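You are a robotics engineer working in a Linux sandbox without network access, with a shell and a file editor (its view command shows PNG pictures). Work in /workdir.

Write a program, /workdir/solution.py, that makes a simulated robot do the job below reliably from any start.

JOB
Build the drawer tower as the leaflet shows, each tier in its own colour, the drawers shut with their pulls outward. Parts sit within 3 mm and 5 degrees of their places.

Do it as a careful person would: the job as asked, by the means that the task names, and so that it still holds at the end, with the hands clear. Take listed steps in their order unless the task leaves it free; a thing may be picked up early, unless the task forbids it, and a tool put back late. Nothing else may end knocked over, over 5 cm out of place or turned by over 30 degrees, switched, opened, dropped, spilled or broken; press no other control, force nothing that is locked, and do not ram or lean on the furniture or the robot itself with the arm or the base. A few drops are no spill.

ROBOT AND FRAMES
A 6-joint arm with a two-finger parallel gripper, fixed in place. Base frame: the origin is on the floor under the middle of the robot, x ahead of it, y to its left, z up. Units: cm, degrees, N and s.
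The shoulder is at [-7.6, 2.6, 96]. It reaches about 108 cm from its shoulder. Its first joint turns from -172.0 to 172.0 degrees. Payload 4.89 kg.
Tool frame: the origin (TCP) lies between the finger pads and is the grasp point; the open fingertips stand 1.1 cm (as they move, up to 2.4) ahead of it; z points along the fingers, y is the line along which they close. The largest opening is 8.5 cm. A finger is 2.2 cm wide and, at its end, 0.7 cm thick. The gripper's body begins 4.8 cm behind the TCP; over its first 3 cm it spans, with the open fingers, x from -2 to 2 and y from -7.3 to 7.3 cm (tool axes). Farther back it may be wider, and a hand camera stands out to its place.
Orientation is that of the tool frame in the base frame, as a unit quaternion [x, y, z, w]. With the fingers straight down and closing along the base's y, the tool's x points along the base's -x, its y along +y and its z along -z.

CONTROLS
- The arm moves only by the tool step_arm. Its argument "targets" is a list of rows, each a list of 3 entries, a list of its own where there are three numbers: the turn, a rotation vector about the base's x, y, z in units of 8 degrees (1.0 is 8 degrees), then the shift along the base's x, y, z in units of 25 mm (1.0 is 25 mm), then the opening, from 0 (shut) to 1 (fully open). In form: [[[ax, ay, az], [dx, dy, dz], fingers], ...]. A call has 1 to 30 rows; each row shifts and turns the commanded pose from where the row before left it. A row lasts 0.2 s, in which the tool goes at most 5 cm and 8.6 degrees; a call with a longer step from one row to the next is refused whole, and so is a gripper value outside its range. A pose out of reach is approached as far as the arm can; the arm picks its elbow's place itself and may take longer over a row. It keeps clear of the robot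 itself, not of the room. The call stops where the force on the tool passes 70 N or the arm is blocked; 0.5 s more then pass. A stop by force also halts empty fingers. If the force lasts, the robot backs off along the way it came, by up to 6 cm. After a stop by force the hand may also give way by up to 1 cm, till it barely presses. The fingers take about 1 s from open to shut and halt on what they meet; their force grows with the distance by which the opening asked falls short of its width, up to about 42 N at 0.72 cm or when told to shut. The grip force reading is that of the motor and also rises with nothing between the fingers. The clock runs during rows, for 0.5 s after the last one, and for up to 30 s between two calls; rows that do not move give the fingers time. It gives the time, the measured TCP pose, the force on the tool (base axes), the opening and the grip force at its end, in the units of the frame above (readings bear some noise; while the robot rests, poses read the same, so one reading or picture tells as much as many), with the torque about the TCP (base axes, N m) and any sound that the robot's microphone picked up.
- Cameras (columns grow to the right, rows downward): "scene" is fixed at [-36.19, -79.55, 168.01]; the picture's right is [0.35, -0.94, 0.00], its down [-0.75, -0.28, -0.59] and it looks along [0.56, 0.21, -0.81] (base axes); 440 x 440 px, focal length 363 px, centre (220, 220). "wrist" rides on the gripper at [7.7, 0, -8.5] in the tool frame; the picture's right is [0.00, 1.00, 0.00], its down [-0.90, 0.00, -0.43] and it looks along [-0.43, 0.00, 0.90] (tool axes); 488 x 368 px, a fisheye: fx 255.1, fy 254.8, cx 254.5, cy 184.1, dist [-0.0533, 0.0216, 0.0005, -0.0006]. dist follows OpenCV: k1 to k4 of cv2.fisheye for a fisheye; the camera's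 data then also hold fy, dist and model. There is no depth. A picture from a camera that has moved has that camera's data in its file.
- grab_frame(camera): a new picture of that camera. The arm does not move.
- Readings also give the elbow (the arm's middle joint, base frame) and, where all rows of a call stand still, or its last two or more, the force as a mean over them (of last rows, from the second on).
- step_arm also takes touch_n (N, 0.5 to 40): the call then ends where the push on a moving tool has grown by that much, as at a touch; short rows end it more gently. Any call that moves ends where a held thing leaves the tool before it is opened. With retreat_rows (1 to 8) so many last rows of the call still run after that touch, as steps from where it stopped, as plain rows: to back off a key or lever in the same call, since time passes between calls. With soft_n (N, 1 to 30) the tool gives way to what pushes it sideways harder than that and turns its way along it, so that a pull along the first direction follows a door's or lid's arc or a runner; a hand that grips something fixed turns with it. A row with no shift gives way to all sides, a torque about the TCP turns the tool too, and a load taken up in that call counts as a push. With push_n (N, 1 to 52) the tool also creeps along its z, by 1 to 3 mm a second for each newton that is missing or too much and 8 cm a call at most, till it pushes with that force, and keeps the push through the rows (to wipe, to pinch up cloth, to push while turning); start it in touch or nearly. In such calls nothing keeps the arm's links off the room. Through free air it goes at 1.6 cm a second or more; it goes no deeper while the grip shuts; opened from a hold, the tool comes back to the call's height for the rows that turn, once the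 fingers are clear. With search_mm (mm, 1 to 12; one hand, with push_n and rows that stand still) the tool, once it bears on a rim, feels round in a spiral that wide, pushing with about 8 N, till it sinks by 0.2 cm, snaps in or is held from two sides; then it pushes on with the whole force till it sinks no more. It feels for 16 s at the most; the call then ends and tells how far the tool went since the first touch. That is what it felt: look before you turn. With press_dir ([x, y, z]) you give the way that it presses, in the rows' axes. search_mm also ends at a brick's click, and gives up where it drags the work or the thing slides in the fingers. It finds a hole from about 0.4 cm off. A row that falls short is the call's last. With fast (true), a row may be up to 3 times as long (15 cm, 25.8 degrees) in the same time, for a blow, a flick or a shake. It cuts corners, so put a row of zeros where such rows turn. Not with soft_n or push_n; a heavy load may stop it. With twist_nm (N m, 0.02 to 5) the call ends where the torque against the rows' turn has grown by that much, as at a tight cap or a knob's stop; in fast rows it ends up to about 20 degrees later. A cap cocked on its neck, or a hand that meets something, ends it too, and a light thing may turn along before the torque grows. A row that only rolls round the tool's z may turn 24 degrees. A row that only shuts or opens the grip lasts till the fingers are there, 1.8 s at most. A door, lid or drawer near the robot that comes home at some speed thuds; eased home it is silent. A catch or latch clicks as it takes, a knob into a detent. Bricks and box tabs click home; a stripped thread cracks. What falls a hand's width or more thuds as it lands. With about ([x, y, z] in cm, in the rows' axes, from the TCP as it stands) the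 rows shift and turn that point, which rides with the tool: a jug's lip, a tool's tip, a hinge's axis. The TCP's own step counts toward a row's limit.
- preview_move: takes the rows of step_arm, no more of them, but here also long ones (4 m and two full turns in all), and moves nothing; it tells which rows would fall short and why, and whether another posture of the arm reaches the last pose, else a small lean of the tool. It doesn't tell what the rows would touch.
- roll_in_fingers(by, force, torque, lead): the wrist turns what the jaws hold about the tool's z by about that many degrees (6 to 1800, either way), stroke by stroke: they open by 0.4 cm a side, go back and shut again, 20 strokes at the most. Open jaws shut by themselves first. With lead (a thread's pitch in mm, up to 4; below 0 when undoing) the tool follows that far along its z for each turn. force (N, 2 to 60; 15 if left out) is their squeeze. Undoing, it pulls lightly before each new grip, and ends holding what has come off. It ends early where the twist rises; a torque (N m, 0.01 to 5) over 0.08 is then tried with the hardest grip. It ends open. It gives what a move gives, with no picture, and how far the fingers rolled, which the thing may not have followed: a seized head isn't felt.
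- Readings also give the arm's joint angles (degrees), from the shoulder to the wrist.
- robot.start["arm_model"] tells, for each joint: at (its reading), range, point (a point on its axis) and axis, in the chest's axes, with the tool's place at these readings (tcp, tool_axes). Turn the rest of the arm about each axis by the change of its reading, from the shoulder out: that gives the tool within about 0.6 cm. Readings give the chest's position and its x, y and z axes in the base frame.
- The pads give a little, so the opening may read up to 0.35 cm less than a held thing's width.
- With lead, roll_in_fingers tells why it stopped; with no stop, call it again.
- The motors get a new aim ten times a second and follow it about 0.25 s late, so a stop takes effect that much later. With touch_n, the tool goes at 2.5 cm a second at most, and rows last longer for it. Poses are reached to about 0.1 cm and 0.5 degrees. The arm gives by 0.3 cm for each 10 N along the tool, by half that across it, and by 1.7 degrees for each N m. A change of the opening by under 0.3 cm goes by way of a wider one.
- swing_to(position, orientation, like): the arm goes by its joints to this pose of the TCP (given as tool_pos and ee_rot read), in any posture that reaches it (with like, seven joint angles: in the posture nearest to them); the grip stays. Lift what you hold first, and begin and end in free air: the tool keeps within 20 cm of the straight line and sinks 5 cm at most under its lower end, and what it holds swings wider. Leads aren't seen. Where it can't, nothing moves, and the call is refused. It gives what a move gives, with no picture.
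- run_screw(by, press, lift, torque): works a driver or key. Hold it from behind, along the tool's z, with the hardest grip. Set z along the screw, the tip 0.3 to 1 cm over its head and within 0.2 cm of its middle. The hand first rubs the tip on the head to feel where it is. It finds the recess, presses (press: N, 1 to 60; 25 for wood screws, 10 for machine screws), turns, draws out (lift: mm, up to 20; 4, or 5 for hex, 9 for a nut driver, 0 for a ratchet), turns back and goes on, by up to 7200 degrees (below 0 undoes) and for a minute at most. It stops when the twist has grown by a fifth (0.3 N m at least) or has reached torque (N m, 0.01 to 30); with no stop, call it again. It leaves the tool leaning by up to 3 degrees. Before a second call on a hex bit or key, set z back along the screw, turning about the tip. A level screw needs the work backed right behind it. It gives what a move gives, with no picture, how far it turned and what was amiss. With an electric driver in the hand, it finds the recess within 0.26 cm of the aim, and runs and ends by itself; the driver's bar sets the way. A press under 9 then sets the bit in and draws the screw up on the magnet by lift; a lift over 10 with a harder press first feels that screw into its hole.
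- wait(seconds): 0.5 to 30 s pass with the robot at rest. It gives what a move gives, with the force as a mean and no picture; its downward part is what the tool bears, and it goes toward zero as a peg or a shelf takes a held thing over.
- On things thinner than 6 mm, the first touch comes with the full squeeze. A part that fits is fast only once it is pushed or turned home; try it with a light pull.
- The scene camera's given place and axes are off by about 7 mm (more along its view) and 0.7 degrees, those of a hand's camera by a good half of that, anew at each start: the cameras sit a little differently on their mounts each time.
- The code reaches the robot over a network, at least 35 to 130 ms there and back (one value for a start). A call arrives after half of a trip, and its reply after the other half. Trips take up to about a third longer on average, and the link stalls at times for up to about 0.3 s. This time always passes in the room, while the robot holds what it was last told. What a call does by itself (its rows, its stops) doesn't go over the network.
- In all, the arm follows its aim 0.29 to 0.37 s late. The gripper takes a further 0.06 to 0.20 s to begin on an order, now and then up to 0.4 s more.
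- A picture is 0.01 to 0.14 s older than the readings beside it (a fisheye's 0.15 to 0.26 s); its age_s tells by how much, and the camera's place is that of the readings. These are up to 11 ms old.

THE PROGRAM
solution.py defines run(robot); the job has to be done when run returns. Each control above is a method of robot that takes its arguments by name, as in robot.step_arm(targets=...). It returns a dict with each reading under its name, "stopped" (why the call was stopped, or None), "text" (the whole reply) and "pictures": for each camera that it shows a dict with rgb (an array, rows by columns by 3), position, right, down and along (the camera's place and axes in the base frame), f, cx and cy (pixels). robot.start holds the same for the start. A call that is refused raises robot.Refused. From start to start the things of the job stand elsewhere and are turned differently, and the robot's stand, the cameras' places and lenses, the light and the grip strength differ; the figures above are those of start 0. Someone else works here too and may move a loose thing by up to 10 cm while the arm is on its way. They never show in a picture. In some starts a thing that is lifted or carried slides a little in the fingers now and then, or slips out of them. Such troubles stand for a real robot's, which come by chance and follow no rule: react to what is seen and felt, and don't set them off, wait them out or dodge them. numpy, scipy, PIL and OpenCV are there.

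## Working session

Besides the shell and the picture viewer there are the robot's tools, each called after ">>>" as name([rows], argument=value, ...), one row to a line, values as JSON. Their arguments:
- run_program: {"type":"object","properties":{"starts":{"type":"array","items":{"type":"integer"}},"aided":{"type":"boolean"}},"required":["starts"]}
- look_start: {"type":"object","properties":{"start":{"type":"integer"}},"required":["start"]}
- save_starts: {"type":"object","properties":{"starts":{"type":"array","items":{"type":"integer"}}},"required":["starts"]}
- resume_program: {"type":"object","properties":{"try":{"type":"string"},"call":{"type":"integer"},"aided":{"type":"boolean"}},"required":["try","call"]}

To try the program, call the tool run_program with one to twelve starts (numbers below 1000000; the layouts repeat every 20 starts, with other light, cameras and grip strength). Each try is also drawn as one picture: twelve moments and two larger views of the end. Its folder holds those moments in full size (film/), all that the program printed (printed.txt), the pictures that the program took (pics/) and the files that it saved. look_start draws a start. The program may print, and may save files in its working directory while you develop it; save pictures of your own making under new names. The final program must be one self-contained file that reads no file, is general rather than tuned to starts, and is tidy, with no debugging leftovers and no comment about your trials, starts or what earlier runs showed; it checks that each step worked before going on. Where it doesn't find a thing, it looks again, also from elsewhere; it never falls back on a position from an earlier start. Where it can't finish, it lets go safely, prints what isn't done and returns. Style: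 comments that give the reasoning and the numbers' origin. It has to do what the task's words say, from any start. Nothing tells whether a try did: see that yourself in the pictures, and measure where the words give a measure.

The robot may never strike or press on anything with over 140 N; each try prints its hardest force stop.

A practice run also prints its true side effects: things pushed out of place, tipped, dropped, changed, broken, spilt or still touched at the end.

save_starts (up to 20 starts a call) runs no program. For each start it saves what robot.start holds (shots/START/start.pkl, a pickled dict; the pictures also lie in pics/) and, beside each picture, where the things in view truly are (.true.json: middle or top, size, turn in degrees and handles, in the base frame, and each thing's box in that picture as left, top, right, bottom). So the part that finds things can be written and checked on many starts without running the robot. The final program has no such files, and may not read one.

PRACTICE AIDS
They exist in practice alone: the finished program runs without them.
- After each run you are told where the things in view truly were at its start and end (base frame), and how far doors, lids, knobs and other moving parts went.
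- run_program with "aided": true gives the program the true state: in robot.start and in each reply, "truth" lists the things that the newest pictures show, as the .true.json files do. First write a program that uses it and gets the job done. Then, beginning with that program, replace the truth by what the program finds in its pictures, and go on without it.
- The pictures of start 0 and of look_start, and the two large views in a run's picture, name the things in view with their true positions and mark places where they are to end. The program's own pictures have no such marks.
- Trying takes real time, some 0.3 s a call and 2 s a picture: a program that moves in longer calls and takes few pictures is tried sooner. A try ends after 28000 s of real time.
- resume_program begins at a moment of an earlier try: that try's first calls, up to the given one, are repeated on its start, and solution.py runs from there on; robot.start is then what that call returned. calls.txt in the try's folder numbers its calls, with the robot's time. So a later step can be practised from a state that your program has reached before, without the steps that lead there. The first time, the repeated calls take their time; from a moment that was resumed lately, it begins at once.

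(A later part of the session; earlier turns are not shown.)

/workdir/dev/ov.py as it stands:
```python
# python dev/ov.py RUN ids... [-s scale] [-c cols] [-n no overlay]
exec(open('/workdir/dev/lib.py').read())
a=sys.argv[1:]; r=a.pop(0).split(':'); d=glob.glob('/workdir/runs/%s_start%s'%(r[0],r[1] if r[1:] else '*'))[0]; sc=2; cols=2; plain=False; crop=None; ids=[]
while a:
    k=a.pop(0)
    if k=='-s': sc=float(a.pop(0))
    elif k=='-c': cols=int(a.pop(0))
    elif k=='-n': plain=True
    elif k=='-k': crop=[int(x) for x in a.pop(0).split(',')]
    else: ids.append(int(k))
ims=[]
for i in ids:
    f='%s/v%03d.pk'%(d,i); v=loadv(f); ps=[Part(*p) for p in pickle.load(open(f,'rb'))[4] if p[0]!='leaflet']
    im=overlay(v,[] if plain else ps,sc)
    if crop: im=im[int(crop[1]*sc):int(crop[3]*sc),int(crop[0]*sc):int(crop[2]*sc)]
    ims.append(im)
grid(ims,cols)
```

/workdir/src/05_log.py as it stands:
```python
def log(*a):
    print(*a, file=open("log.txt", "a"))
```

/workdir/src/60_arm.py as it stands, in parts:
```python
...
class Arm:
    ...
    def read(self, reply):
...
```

View /workdir/v/a.png

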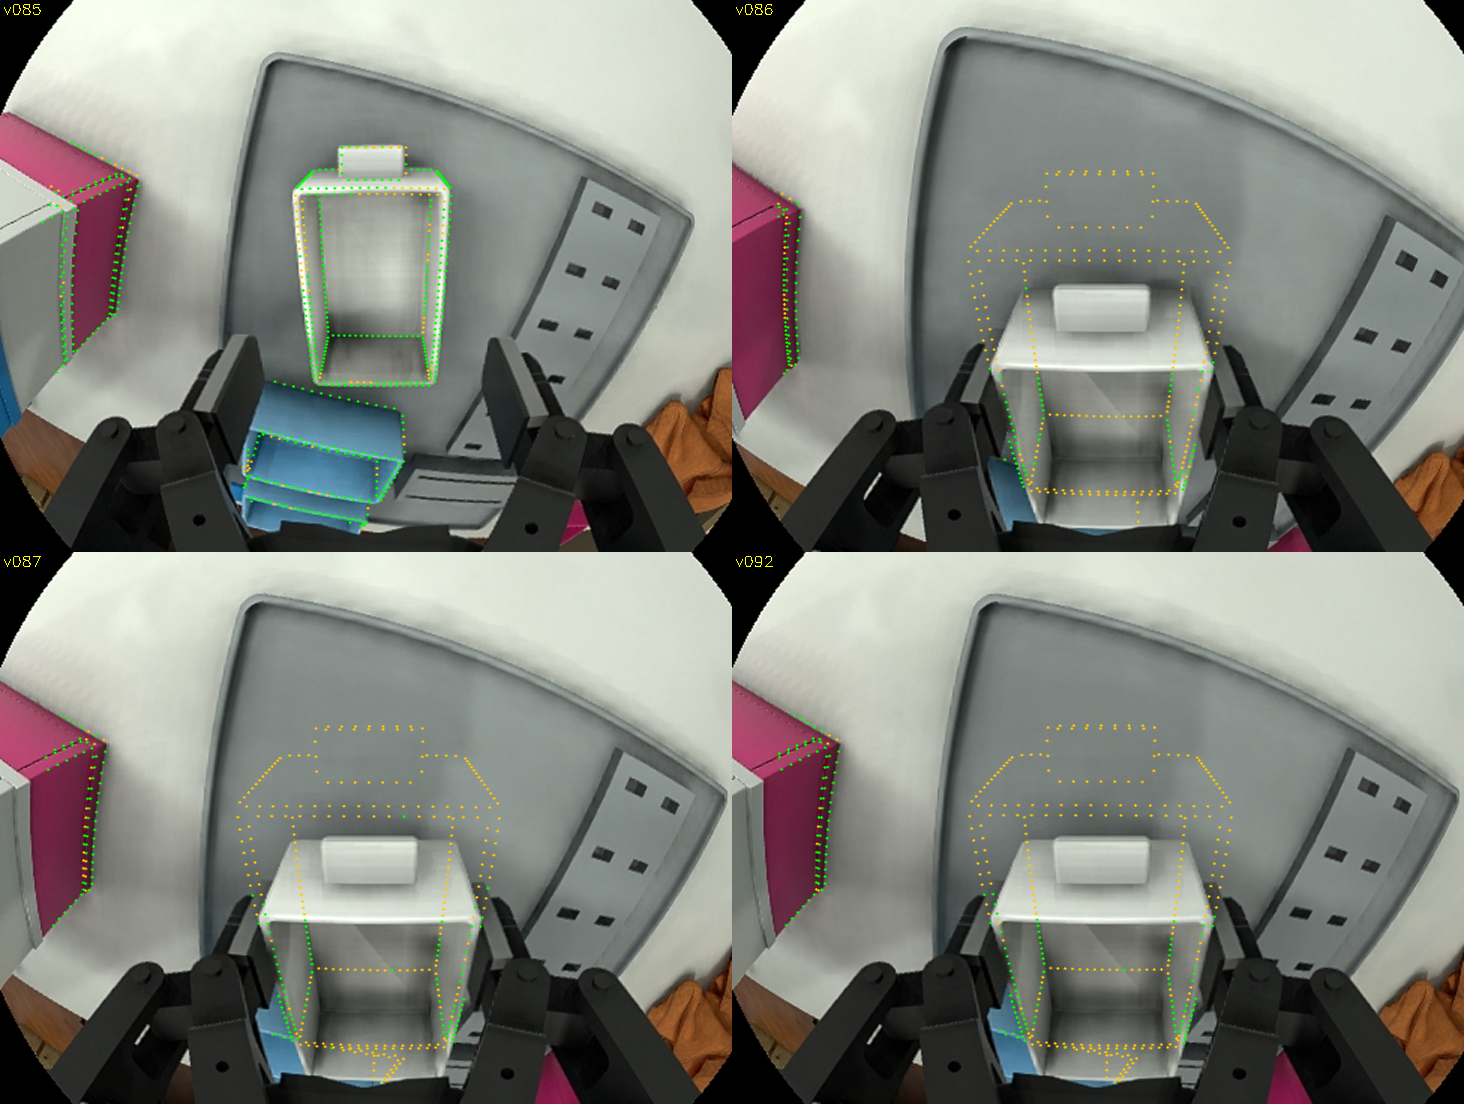

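```bash
cd /workdir && python dev/ov.py 055:1138 25 28 36 54 -s 1.5 -c 2; cp v/a.png v/b.png; python dev/ov.py 055:1132 20 21 43 44 -s 1.2 -c 2 -n; sed -n '/STEP 1 /,/STEP 2/p' runs/055_start1138/log.txt | cut -c1-150
```

```text
STEP 1 ('side', 'pink') 136.0 call 57
plan pink side 3.0 [-80.85  74.95  27.31 119.96 114.62  52.54] [-70.01  32.37 122.29 184.44  86.16  -6.67]
  refit 22 pink side 0.7 0.0 [ 0.03  0.    0.01 -0.    0.   -0.05]
  gripped 0.9 43.2 [ 0.   -0.04  0.03] [ 0.01  0.04 -0.03 -0.13 -0.06 -0.03]
  lifted 0.9 [-0.1   0.15 -0.26] 154.5
  edgewise 23 pink side 8 4.2 [ 0.03 -0.05 -0.23]  [ 0.    0.02 -0.11]
  edgewise 24 pink side 8 5.5 [ 0.07 -0.    0.  ]  [-0.04 -0.03  0.14]
  track 24 pink base 0.92 [0.01 0.04 0.08]
  seat [ 0.    0.05  0.04  0.1  -0.01  0.07] 0.9
  track 25 pink base 0.84 [ 0.02 -0.01 -0.14]
  check 25 pink side 0.79 [ 0.02  0.03  0.02  0.01 -0.15 -0.22] 
STEP 2 ('side', 'pink') 176.2 call 81
```

View /workdir/v/b.png

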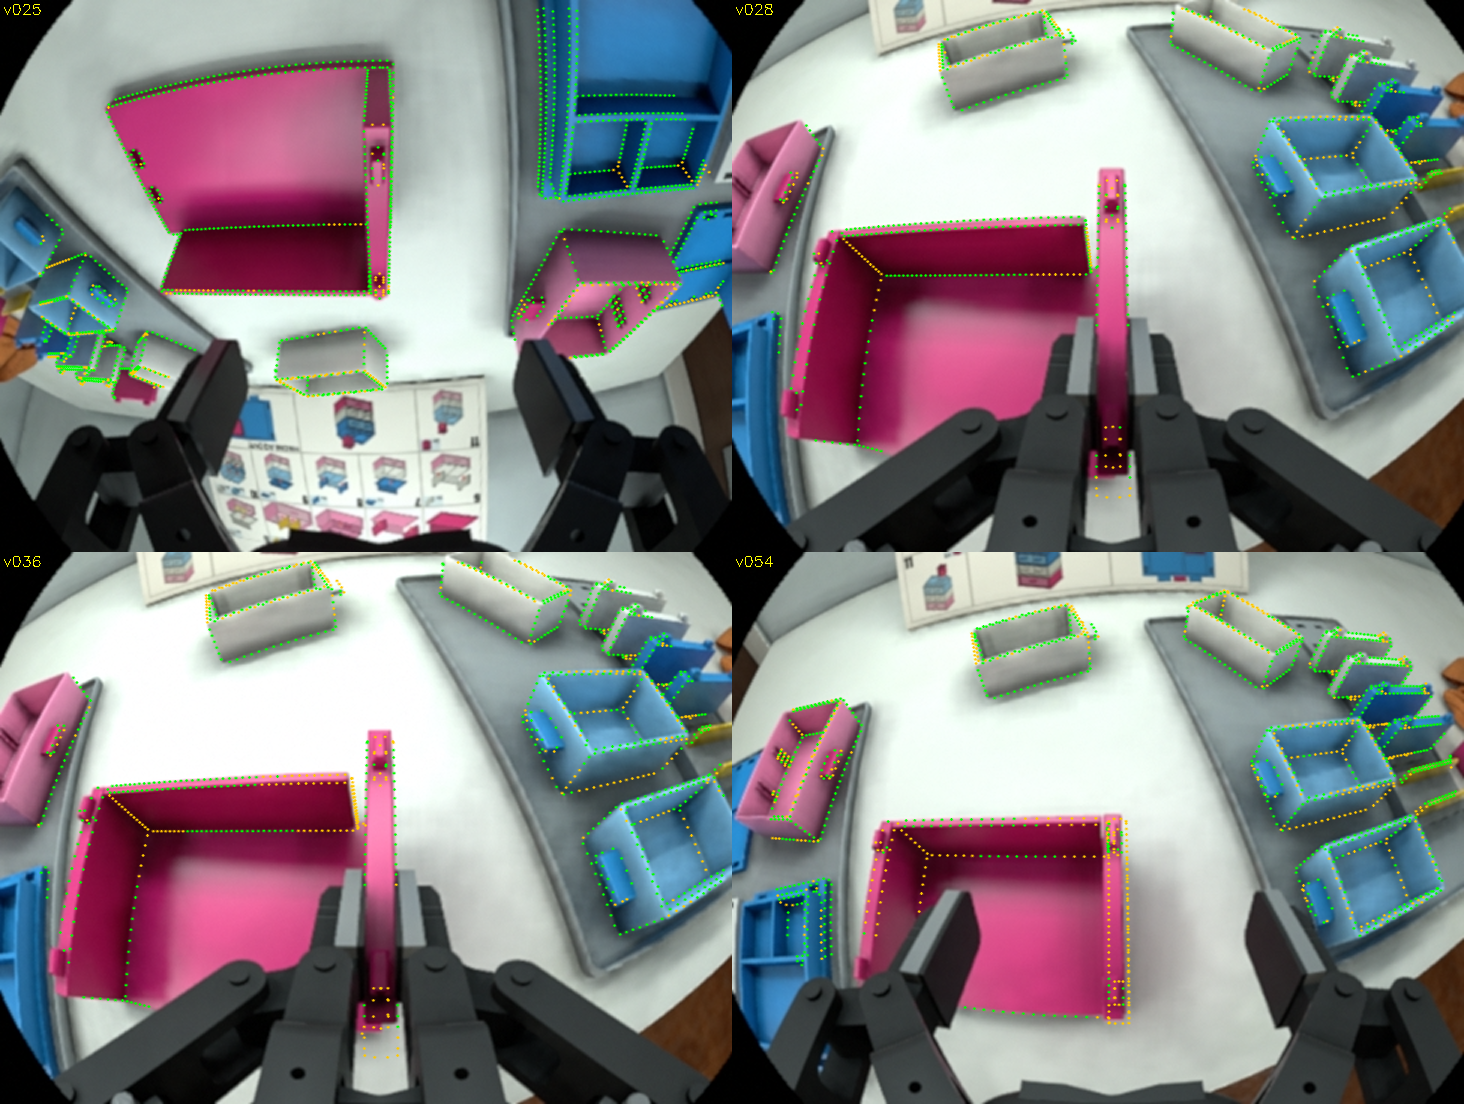

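View /workdir/v/a.png

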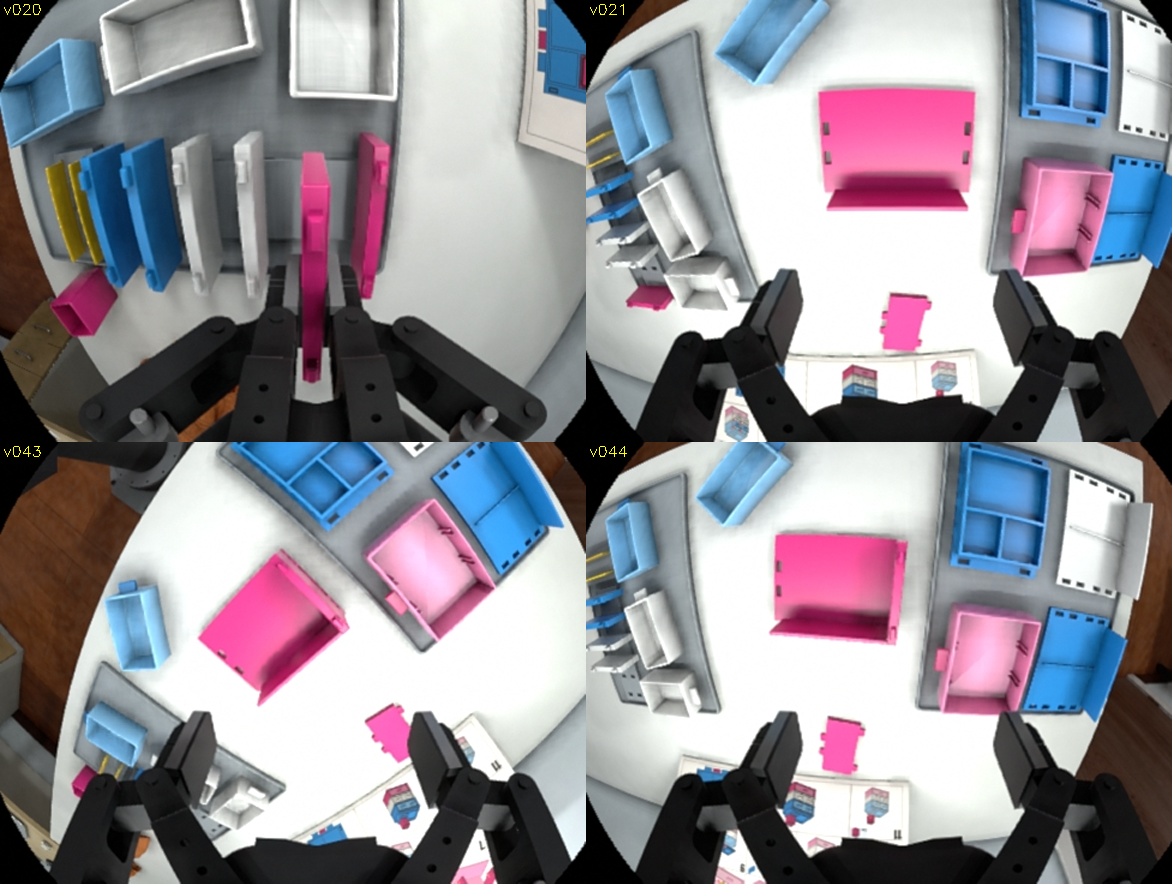

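```bash
cd /workdir && python - <<'E'
import glob,re
n=0
for f in sorted(glob.glob('runs/0[345]*/log.txt')):
    L=open(f).read().split('\n'); n+=sum('lifted' in l for l in L)
    for i,l in enumerate(L):
        if 'LOST' in l:
            step=[x for x in L[:i] if x.startswith('STEP')][-1:]; g=[j for j in range(i) if 'gripped' in L[j]][-1]
            print(f.split('/')[1],step and step[0][:34],'|',' '.join(x.split()[0] for x in L[g:i]),'|',l[7:60])
print(n,'lifts')
E
cat dev/e50.py; cat runs/055_start1132/calls.txt | sed -n 58,68p | cut -c1-200
```

```text
042_start1006 STEP 0 ('base', 'pink') 62.0 call  | gripped taken lifted held | [ 40.83 -54.6   89.61] 0.01 stopped in row 7: the hel
046_start1101 STEP 9 ('deck', 'blue') 490.8 call | gripped taken lifted held | [ 69.04 -40.2   92.94] 0.0 stopped in row 8: the held
046_start1101 STEP 12 ('top', 'blue') 689.3 call | gripped taken | [ 46.62 -38.08  81.89] 0.0 None
046_start1101 STEP 13 ('small drawer', 'white')  | gripped taken | [ 20.93 -79.18  82.48] 0.0 stopped in row 5: the held
046_start1101 STEP 16 ('small drawer', 'blue') 1 | gripped taken | [  9.82 -66.82  82.38] 0.01 stopped in row 5: the hel
046_start1110 STEP 14 ('small drawer', 'white')  | gripped taken | [ 60.78 -40.45  82.45] 0.0 stopped in row 5: the held
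047_start1113 STEP 3 ('wide drawer', 'pink') 202 | gripped taken lifted held | [ 55.39 -51.55  88.15] 0.0 stopped in row 8: the held
047_start1113 STEP 3 ('wide drawer', 'pink') 202 | gripped taken lifted held | [ 55.17 -57.42  89.92] 0.0 stopped in row 9: the held
047_start1113 STEP 14 ('small drawer', 'white')  | gripped taken lifted held | [ 25.75 -50.12  89.97] 0.0 stopped in row 8: the held
047_start1117 STEP 6 ('deck', 'white') 412.9 cal | gripped taken lifted held | [ 59.32 -30.11  87.21] 0.0 stopped in row 8: the held
053_start1121 STEP TEST ('wide drawer', 'pink')  | gripped taken lifted held | [ 49.98 -53.27  86.8 ] 0.02 stopped in row 20: the he
054_start1127 STEP 5 ('divider', 'yellow') 315.5 | gripped | [ 10.59 -74.37  84.74] 0.0 stopped in row 7: the held
055_start1131 STEP 13 ('small drawer', 'white')  | gripped taken lifted held | [ 27.48 -64.42  92.29] 0.0 stopped in row 10: the hel
055_start1132 STEP 1 ('side', 'pink') 123.8 call | gripped lifted edgewise | [ 51.3  -44.24  89.52] 0.0 stopped in row 18: the hel
055_start1138 STEP 15 ('small drawer', 'blue') 1 | gripped taken | [ 18.36 -66.64  81.81] 0.0 stopped in row 5: the held
055_start1139 STEP 0 ('base', 'pink') 60.5 call  | gripped taken lifted held | [ 44.03 -58.54  89.68] 0.0 stopped in row 16: the hel
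055_start1139 STEP 0 ('base', 'pink') 60.5 call  | gripped taken lifted held | [ 44.22 -58.41  92.53] 0.0 stopped in row 12: the hel
1602 lifts

# practice only: lay parts down tumbled, forget them, and let the recovery find and right them
def tumble(b, kind, colour, attitudes, drop=1.0):
    part = next(p for p in b.loose if (p.kind, p.colour) == (kind, colour))
    for i, attitude in enumerate(attitudes):
        cost = lambda spots: np.linalg.norm(spots - part.middle[:2], axis=1) / 12
        for spot in itertools.islice(b.open_places(part, cost, attitude), 60):
            plan = b.plan([part], spot, b.can_lower)
            if plan: break
        else:
            log('TEST no way to tumble', part); return
        b.pick(*plan[:2])
        if i < len(attitudes) - 1:
            b.lay_down(plan[2]); continue
        b.go(shift(z=3) @ plan[2] @ inverse(b.in_hand))
        b.arm.line(shift(z=drop) @ plan[2] @ inverse(b.in_hand), stride=.5, touch_n=4)
        b.release(); b.arm.line(shift(*b.way_out(part, b.grip) * 7) @ b.arm.aim, stride=1.)
    log('TEST tumbled', part, part.middle, round(tilt_of(part.pose)))
    b.recover()
    for _ in range(4):
        fallen = [p for p in b.loose if not p.upright]
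        log('TEST fallen', [(str(p), p.middle.round(1), p.pose[2, :3].round(1)) for p in fallen], b.lacking())
        if not fallen: break
        b.persist(lambda: any(b.restage([p]) for p in list(b.loose) if not p.upright), b.recover)

def tip_side(b, side):
    arm, sign = b.arm, np.sign(side.place[0, 3])
    spot = b.tower @ shift(*side.place[:3, 3]) @ shift(-sign * (0.435 + 1.1 + .6), 0, 3.6 + tip_ahead(0))
    arm.set_fingers(0)
    hand = next(pointing(h) for h in (0, 180) if b.way_to(spot @ shift(z=4) @ pointing(h)))
    b.go(spot @ shift(z=4) @ hand); arm.line(spot @ hand, stride=.5, touch_n=4)
    arm.line(spot @ shift(sign * 1.65) @ hand, stride=.2, touch_n=2, rest=1)
    log('TEST tipped', arm.stopped)
    arm.line(shift(z=5) @ arm.aim)

def build(b):
    b.persist(b.take_stock, lambda: None)
    tests = TESTS[int(open("/workdir/dev/which").read())]
    for test in tests:
        log('STEP TEST', test[:2], b.arm.reply['time'], 'call', b.robot.n); note(b, 'x%d.st' % tests.index(test))
        try:
            if test[0] == 'lean':
                while len(b.built) < 3: b.persist(lambda: b.add(*STEPS[len(b.built)]), b.recover)
                for side in b.built[1:3]:
                    tip_side(b, side); b.check_sides(STEPS[6][2])
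            else: tumble(b, *test)
        except Trouble as t:
            log('TEST TROUBLE', t); b.recover()
Builder.build = build
AWAY = turn(x=-90); SIDEWAYS = turn(z=90) @ AWAY
TESTS = [[('cup', 'pink', [AWAY]), ('small drawer', 'white', [AWAY]), ('small drawer', 'blue', [SIDEWAYS, turn(x=180)]), ('wide drawer', 'pink', [SIDEWAYS]), ('small drawer', 'white', [turn(y=-90)])]]
58 134.1 s step_arm
59 135.2 s step_arm
60 138.0 s step_arm
61 139.6 s step_arm
62 140.7 s step_arm
63 143.3 s step_arm
64 143.4 s grab_frame
65 149.1 s step_arm
66 150.9 s step_arm
67 153.7 s step_arm
68 155.7 s step_arm
```

```bash
cd /workdir && python dev/ov.py 055:1138 27 28 31 37 48 -s 2.6 -c 5 -k 205,90,305,368; cat runs/04[2-7]*/log.txt runs/05[45]*/log.txt | grep -A2 " taken" | grep " held" | awk '{for(i=3;i<=NF;i++) if($i ~ /^0\./){print $i; break}}' | sort -n | awk '{a[NR]=$1} END{print NR, a[1],a[2],a[3],a[5],a[10],a[20],a[50],a[int(NR/2)]}'; cat runs/04[2-7]*/log.txt runs/05[45]*/log.txt | grep edgewise | awk '$4=="side"{print $6}' | sort -n | awk '{a[NR]=$1} END{print NR, a[1],a[10],a[20],a[30],a[50],a[100],a[int(NR/2)]}'
```

```text
777 0.0 0.0 0.0 0.39 0.47 0.55 0.64 0.8
991 1.9 2.0 2.2 3.1 3.4 3.7 4.4
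```

View /workdir/v/a.png

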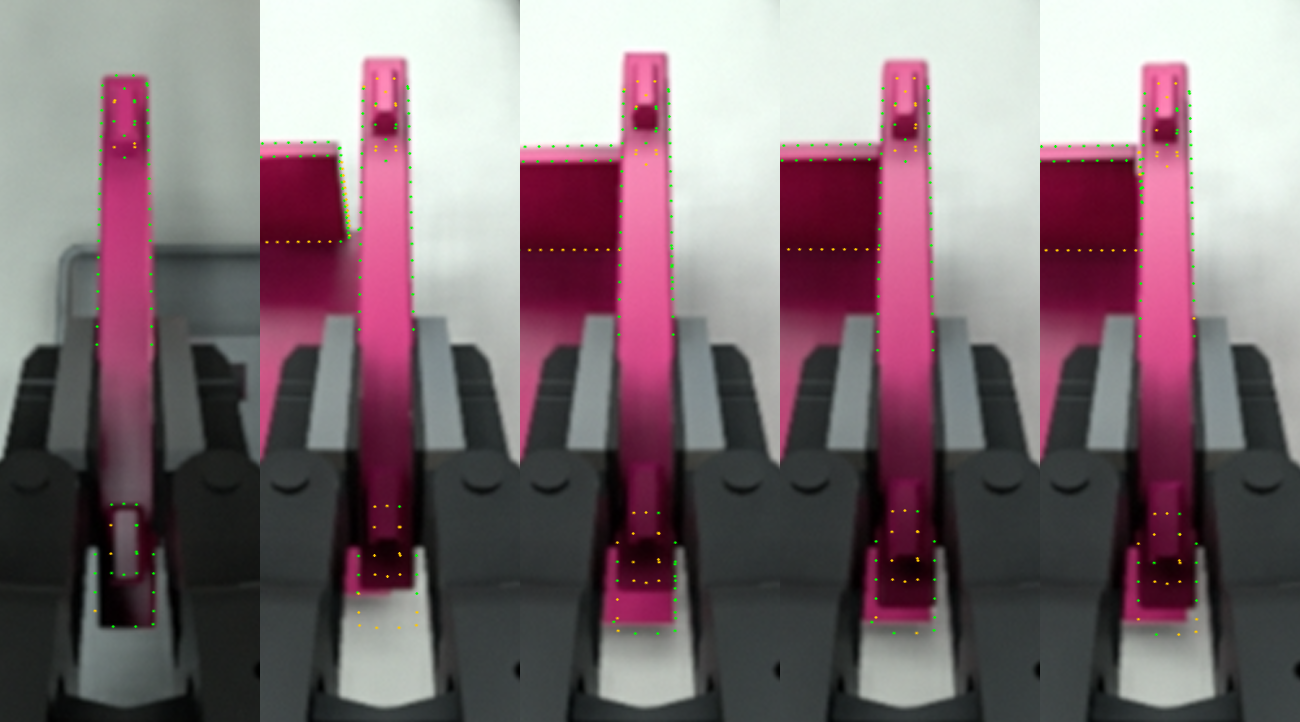

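```bash
cd /workdir; wc -l src/*.py; ls dev
```

```text
     4 src/05_log.py
   127 src/10_geometry.py
   174 src/20_shapes.py
   105 src/30_robot_model.py
   395 src/40_vision.py
   266 src/50_finding.py
   106 src/55_paths.py
   112 src/60_arm.py
    90 src/65_grips.py
   300 src/70_surveyor.py
   148 src/75_planner.py
   535 src/80_builder.py
    12 src/90_run.py
  2374 total
base.py
chk.py
creep.py
creep2.py
cupfit.py
cupfit2.py
dims.py
dims2.py
e1.py
e10.py
e11.py
e12.py
e13.py
e2.py
e3.py
e4.py
e40.py
e41.py
e5.py
e50.py
e6.py
e7.py
e8.py
e9.py
ed.py
edgewise.py
fit0.pk
fit1.pk
fit2.py
fit3.py
fitdims.py
gap.py
hook.py
insp.py
lev.py
lib.py
mont.py
off.py
ov.py
rect.py
refind.py
sim.py
sum.py
surv.py
t1.py
t10.py
t11.py
t12.py
t13.py
t14.py
t15.py
t16.py
t17.py
t18.py
t19.py
t2.py
t20.py
t21.py
t22.py
t23.py
t24.py
t25.py
t26.py
t3.py
t30.py
t31.py
t32.py
t33.py
t34.py
t35.py
t36.py
t4.py
t40.py
t41.py
t5.py
t6.py
t7.py
t8.py
t9.py
which
```

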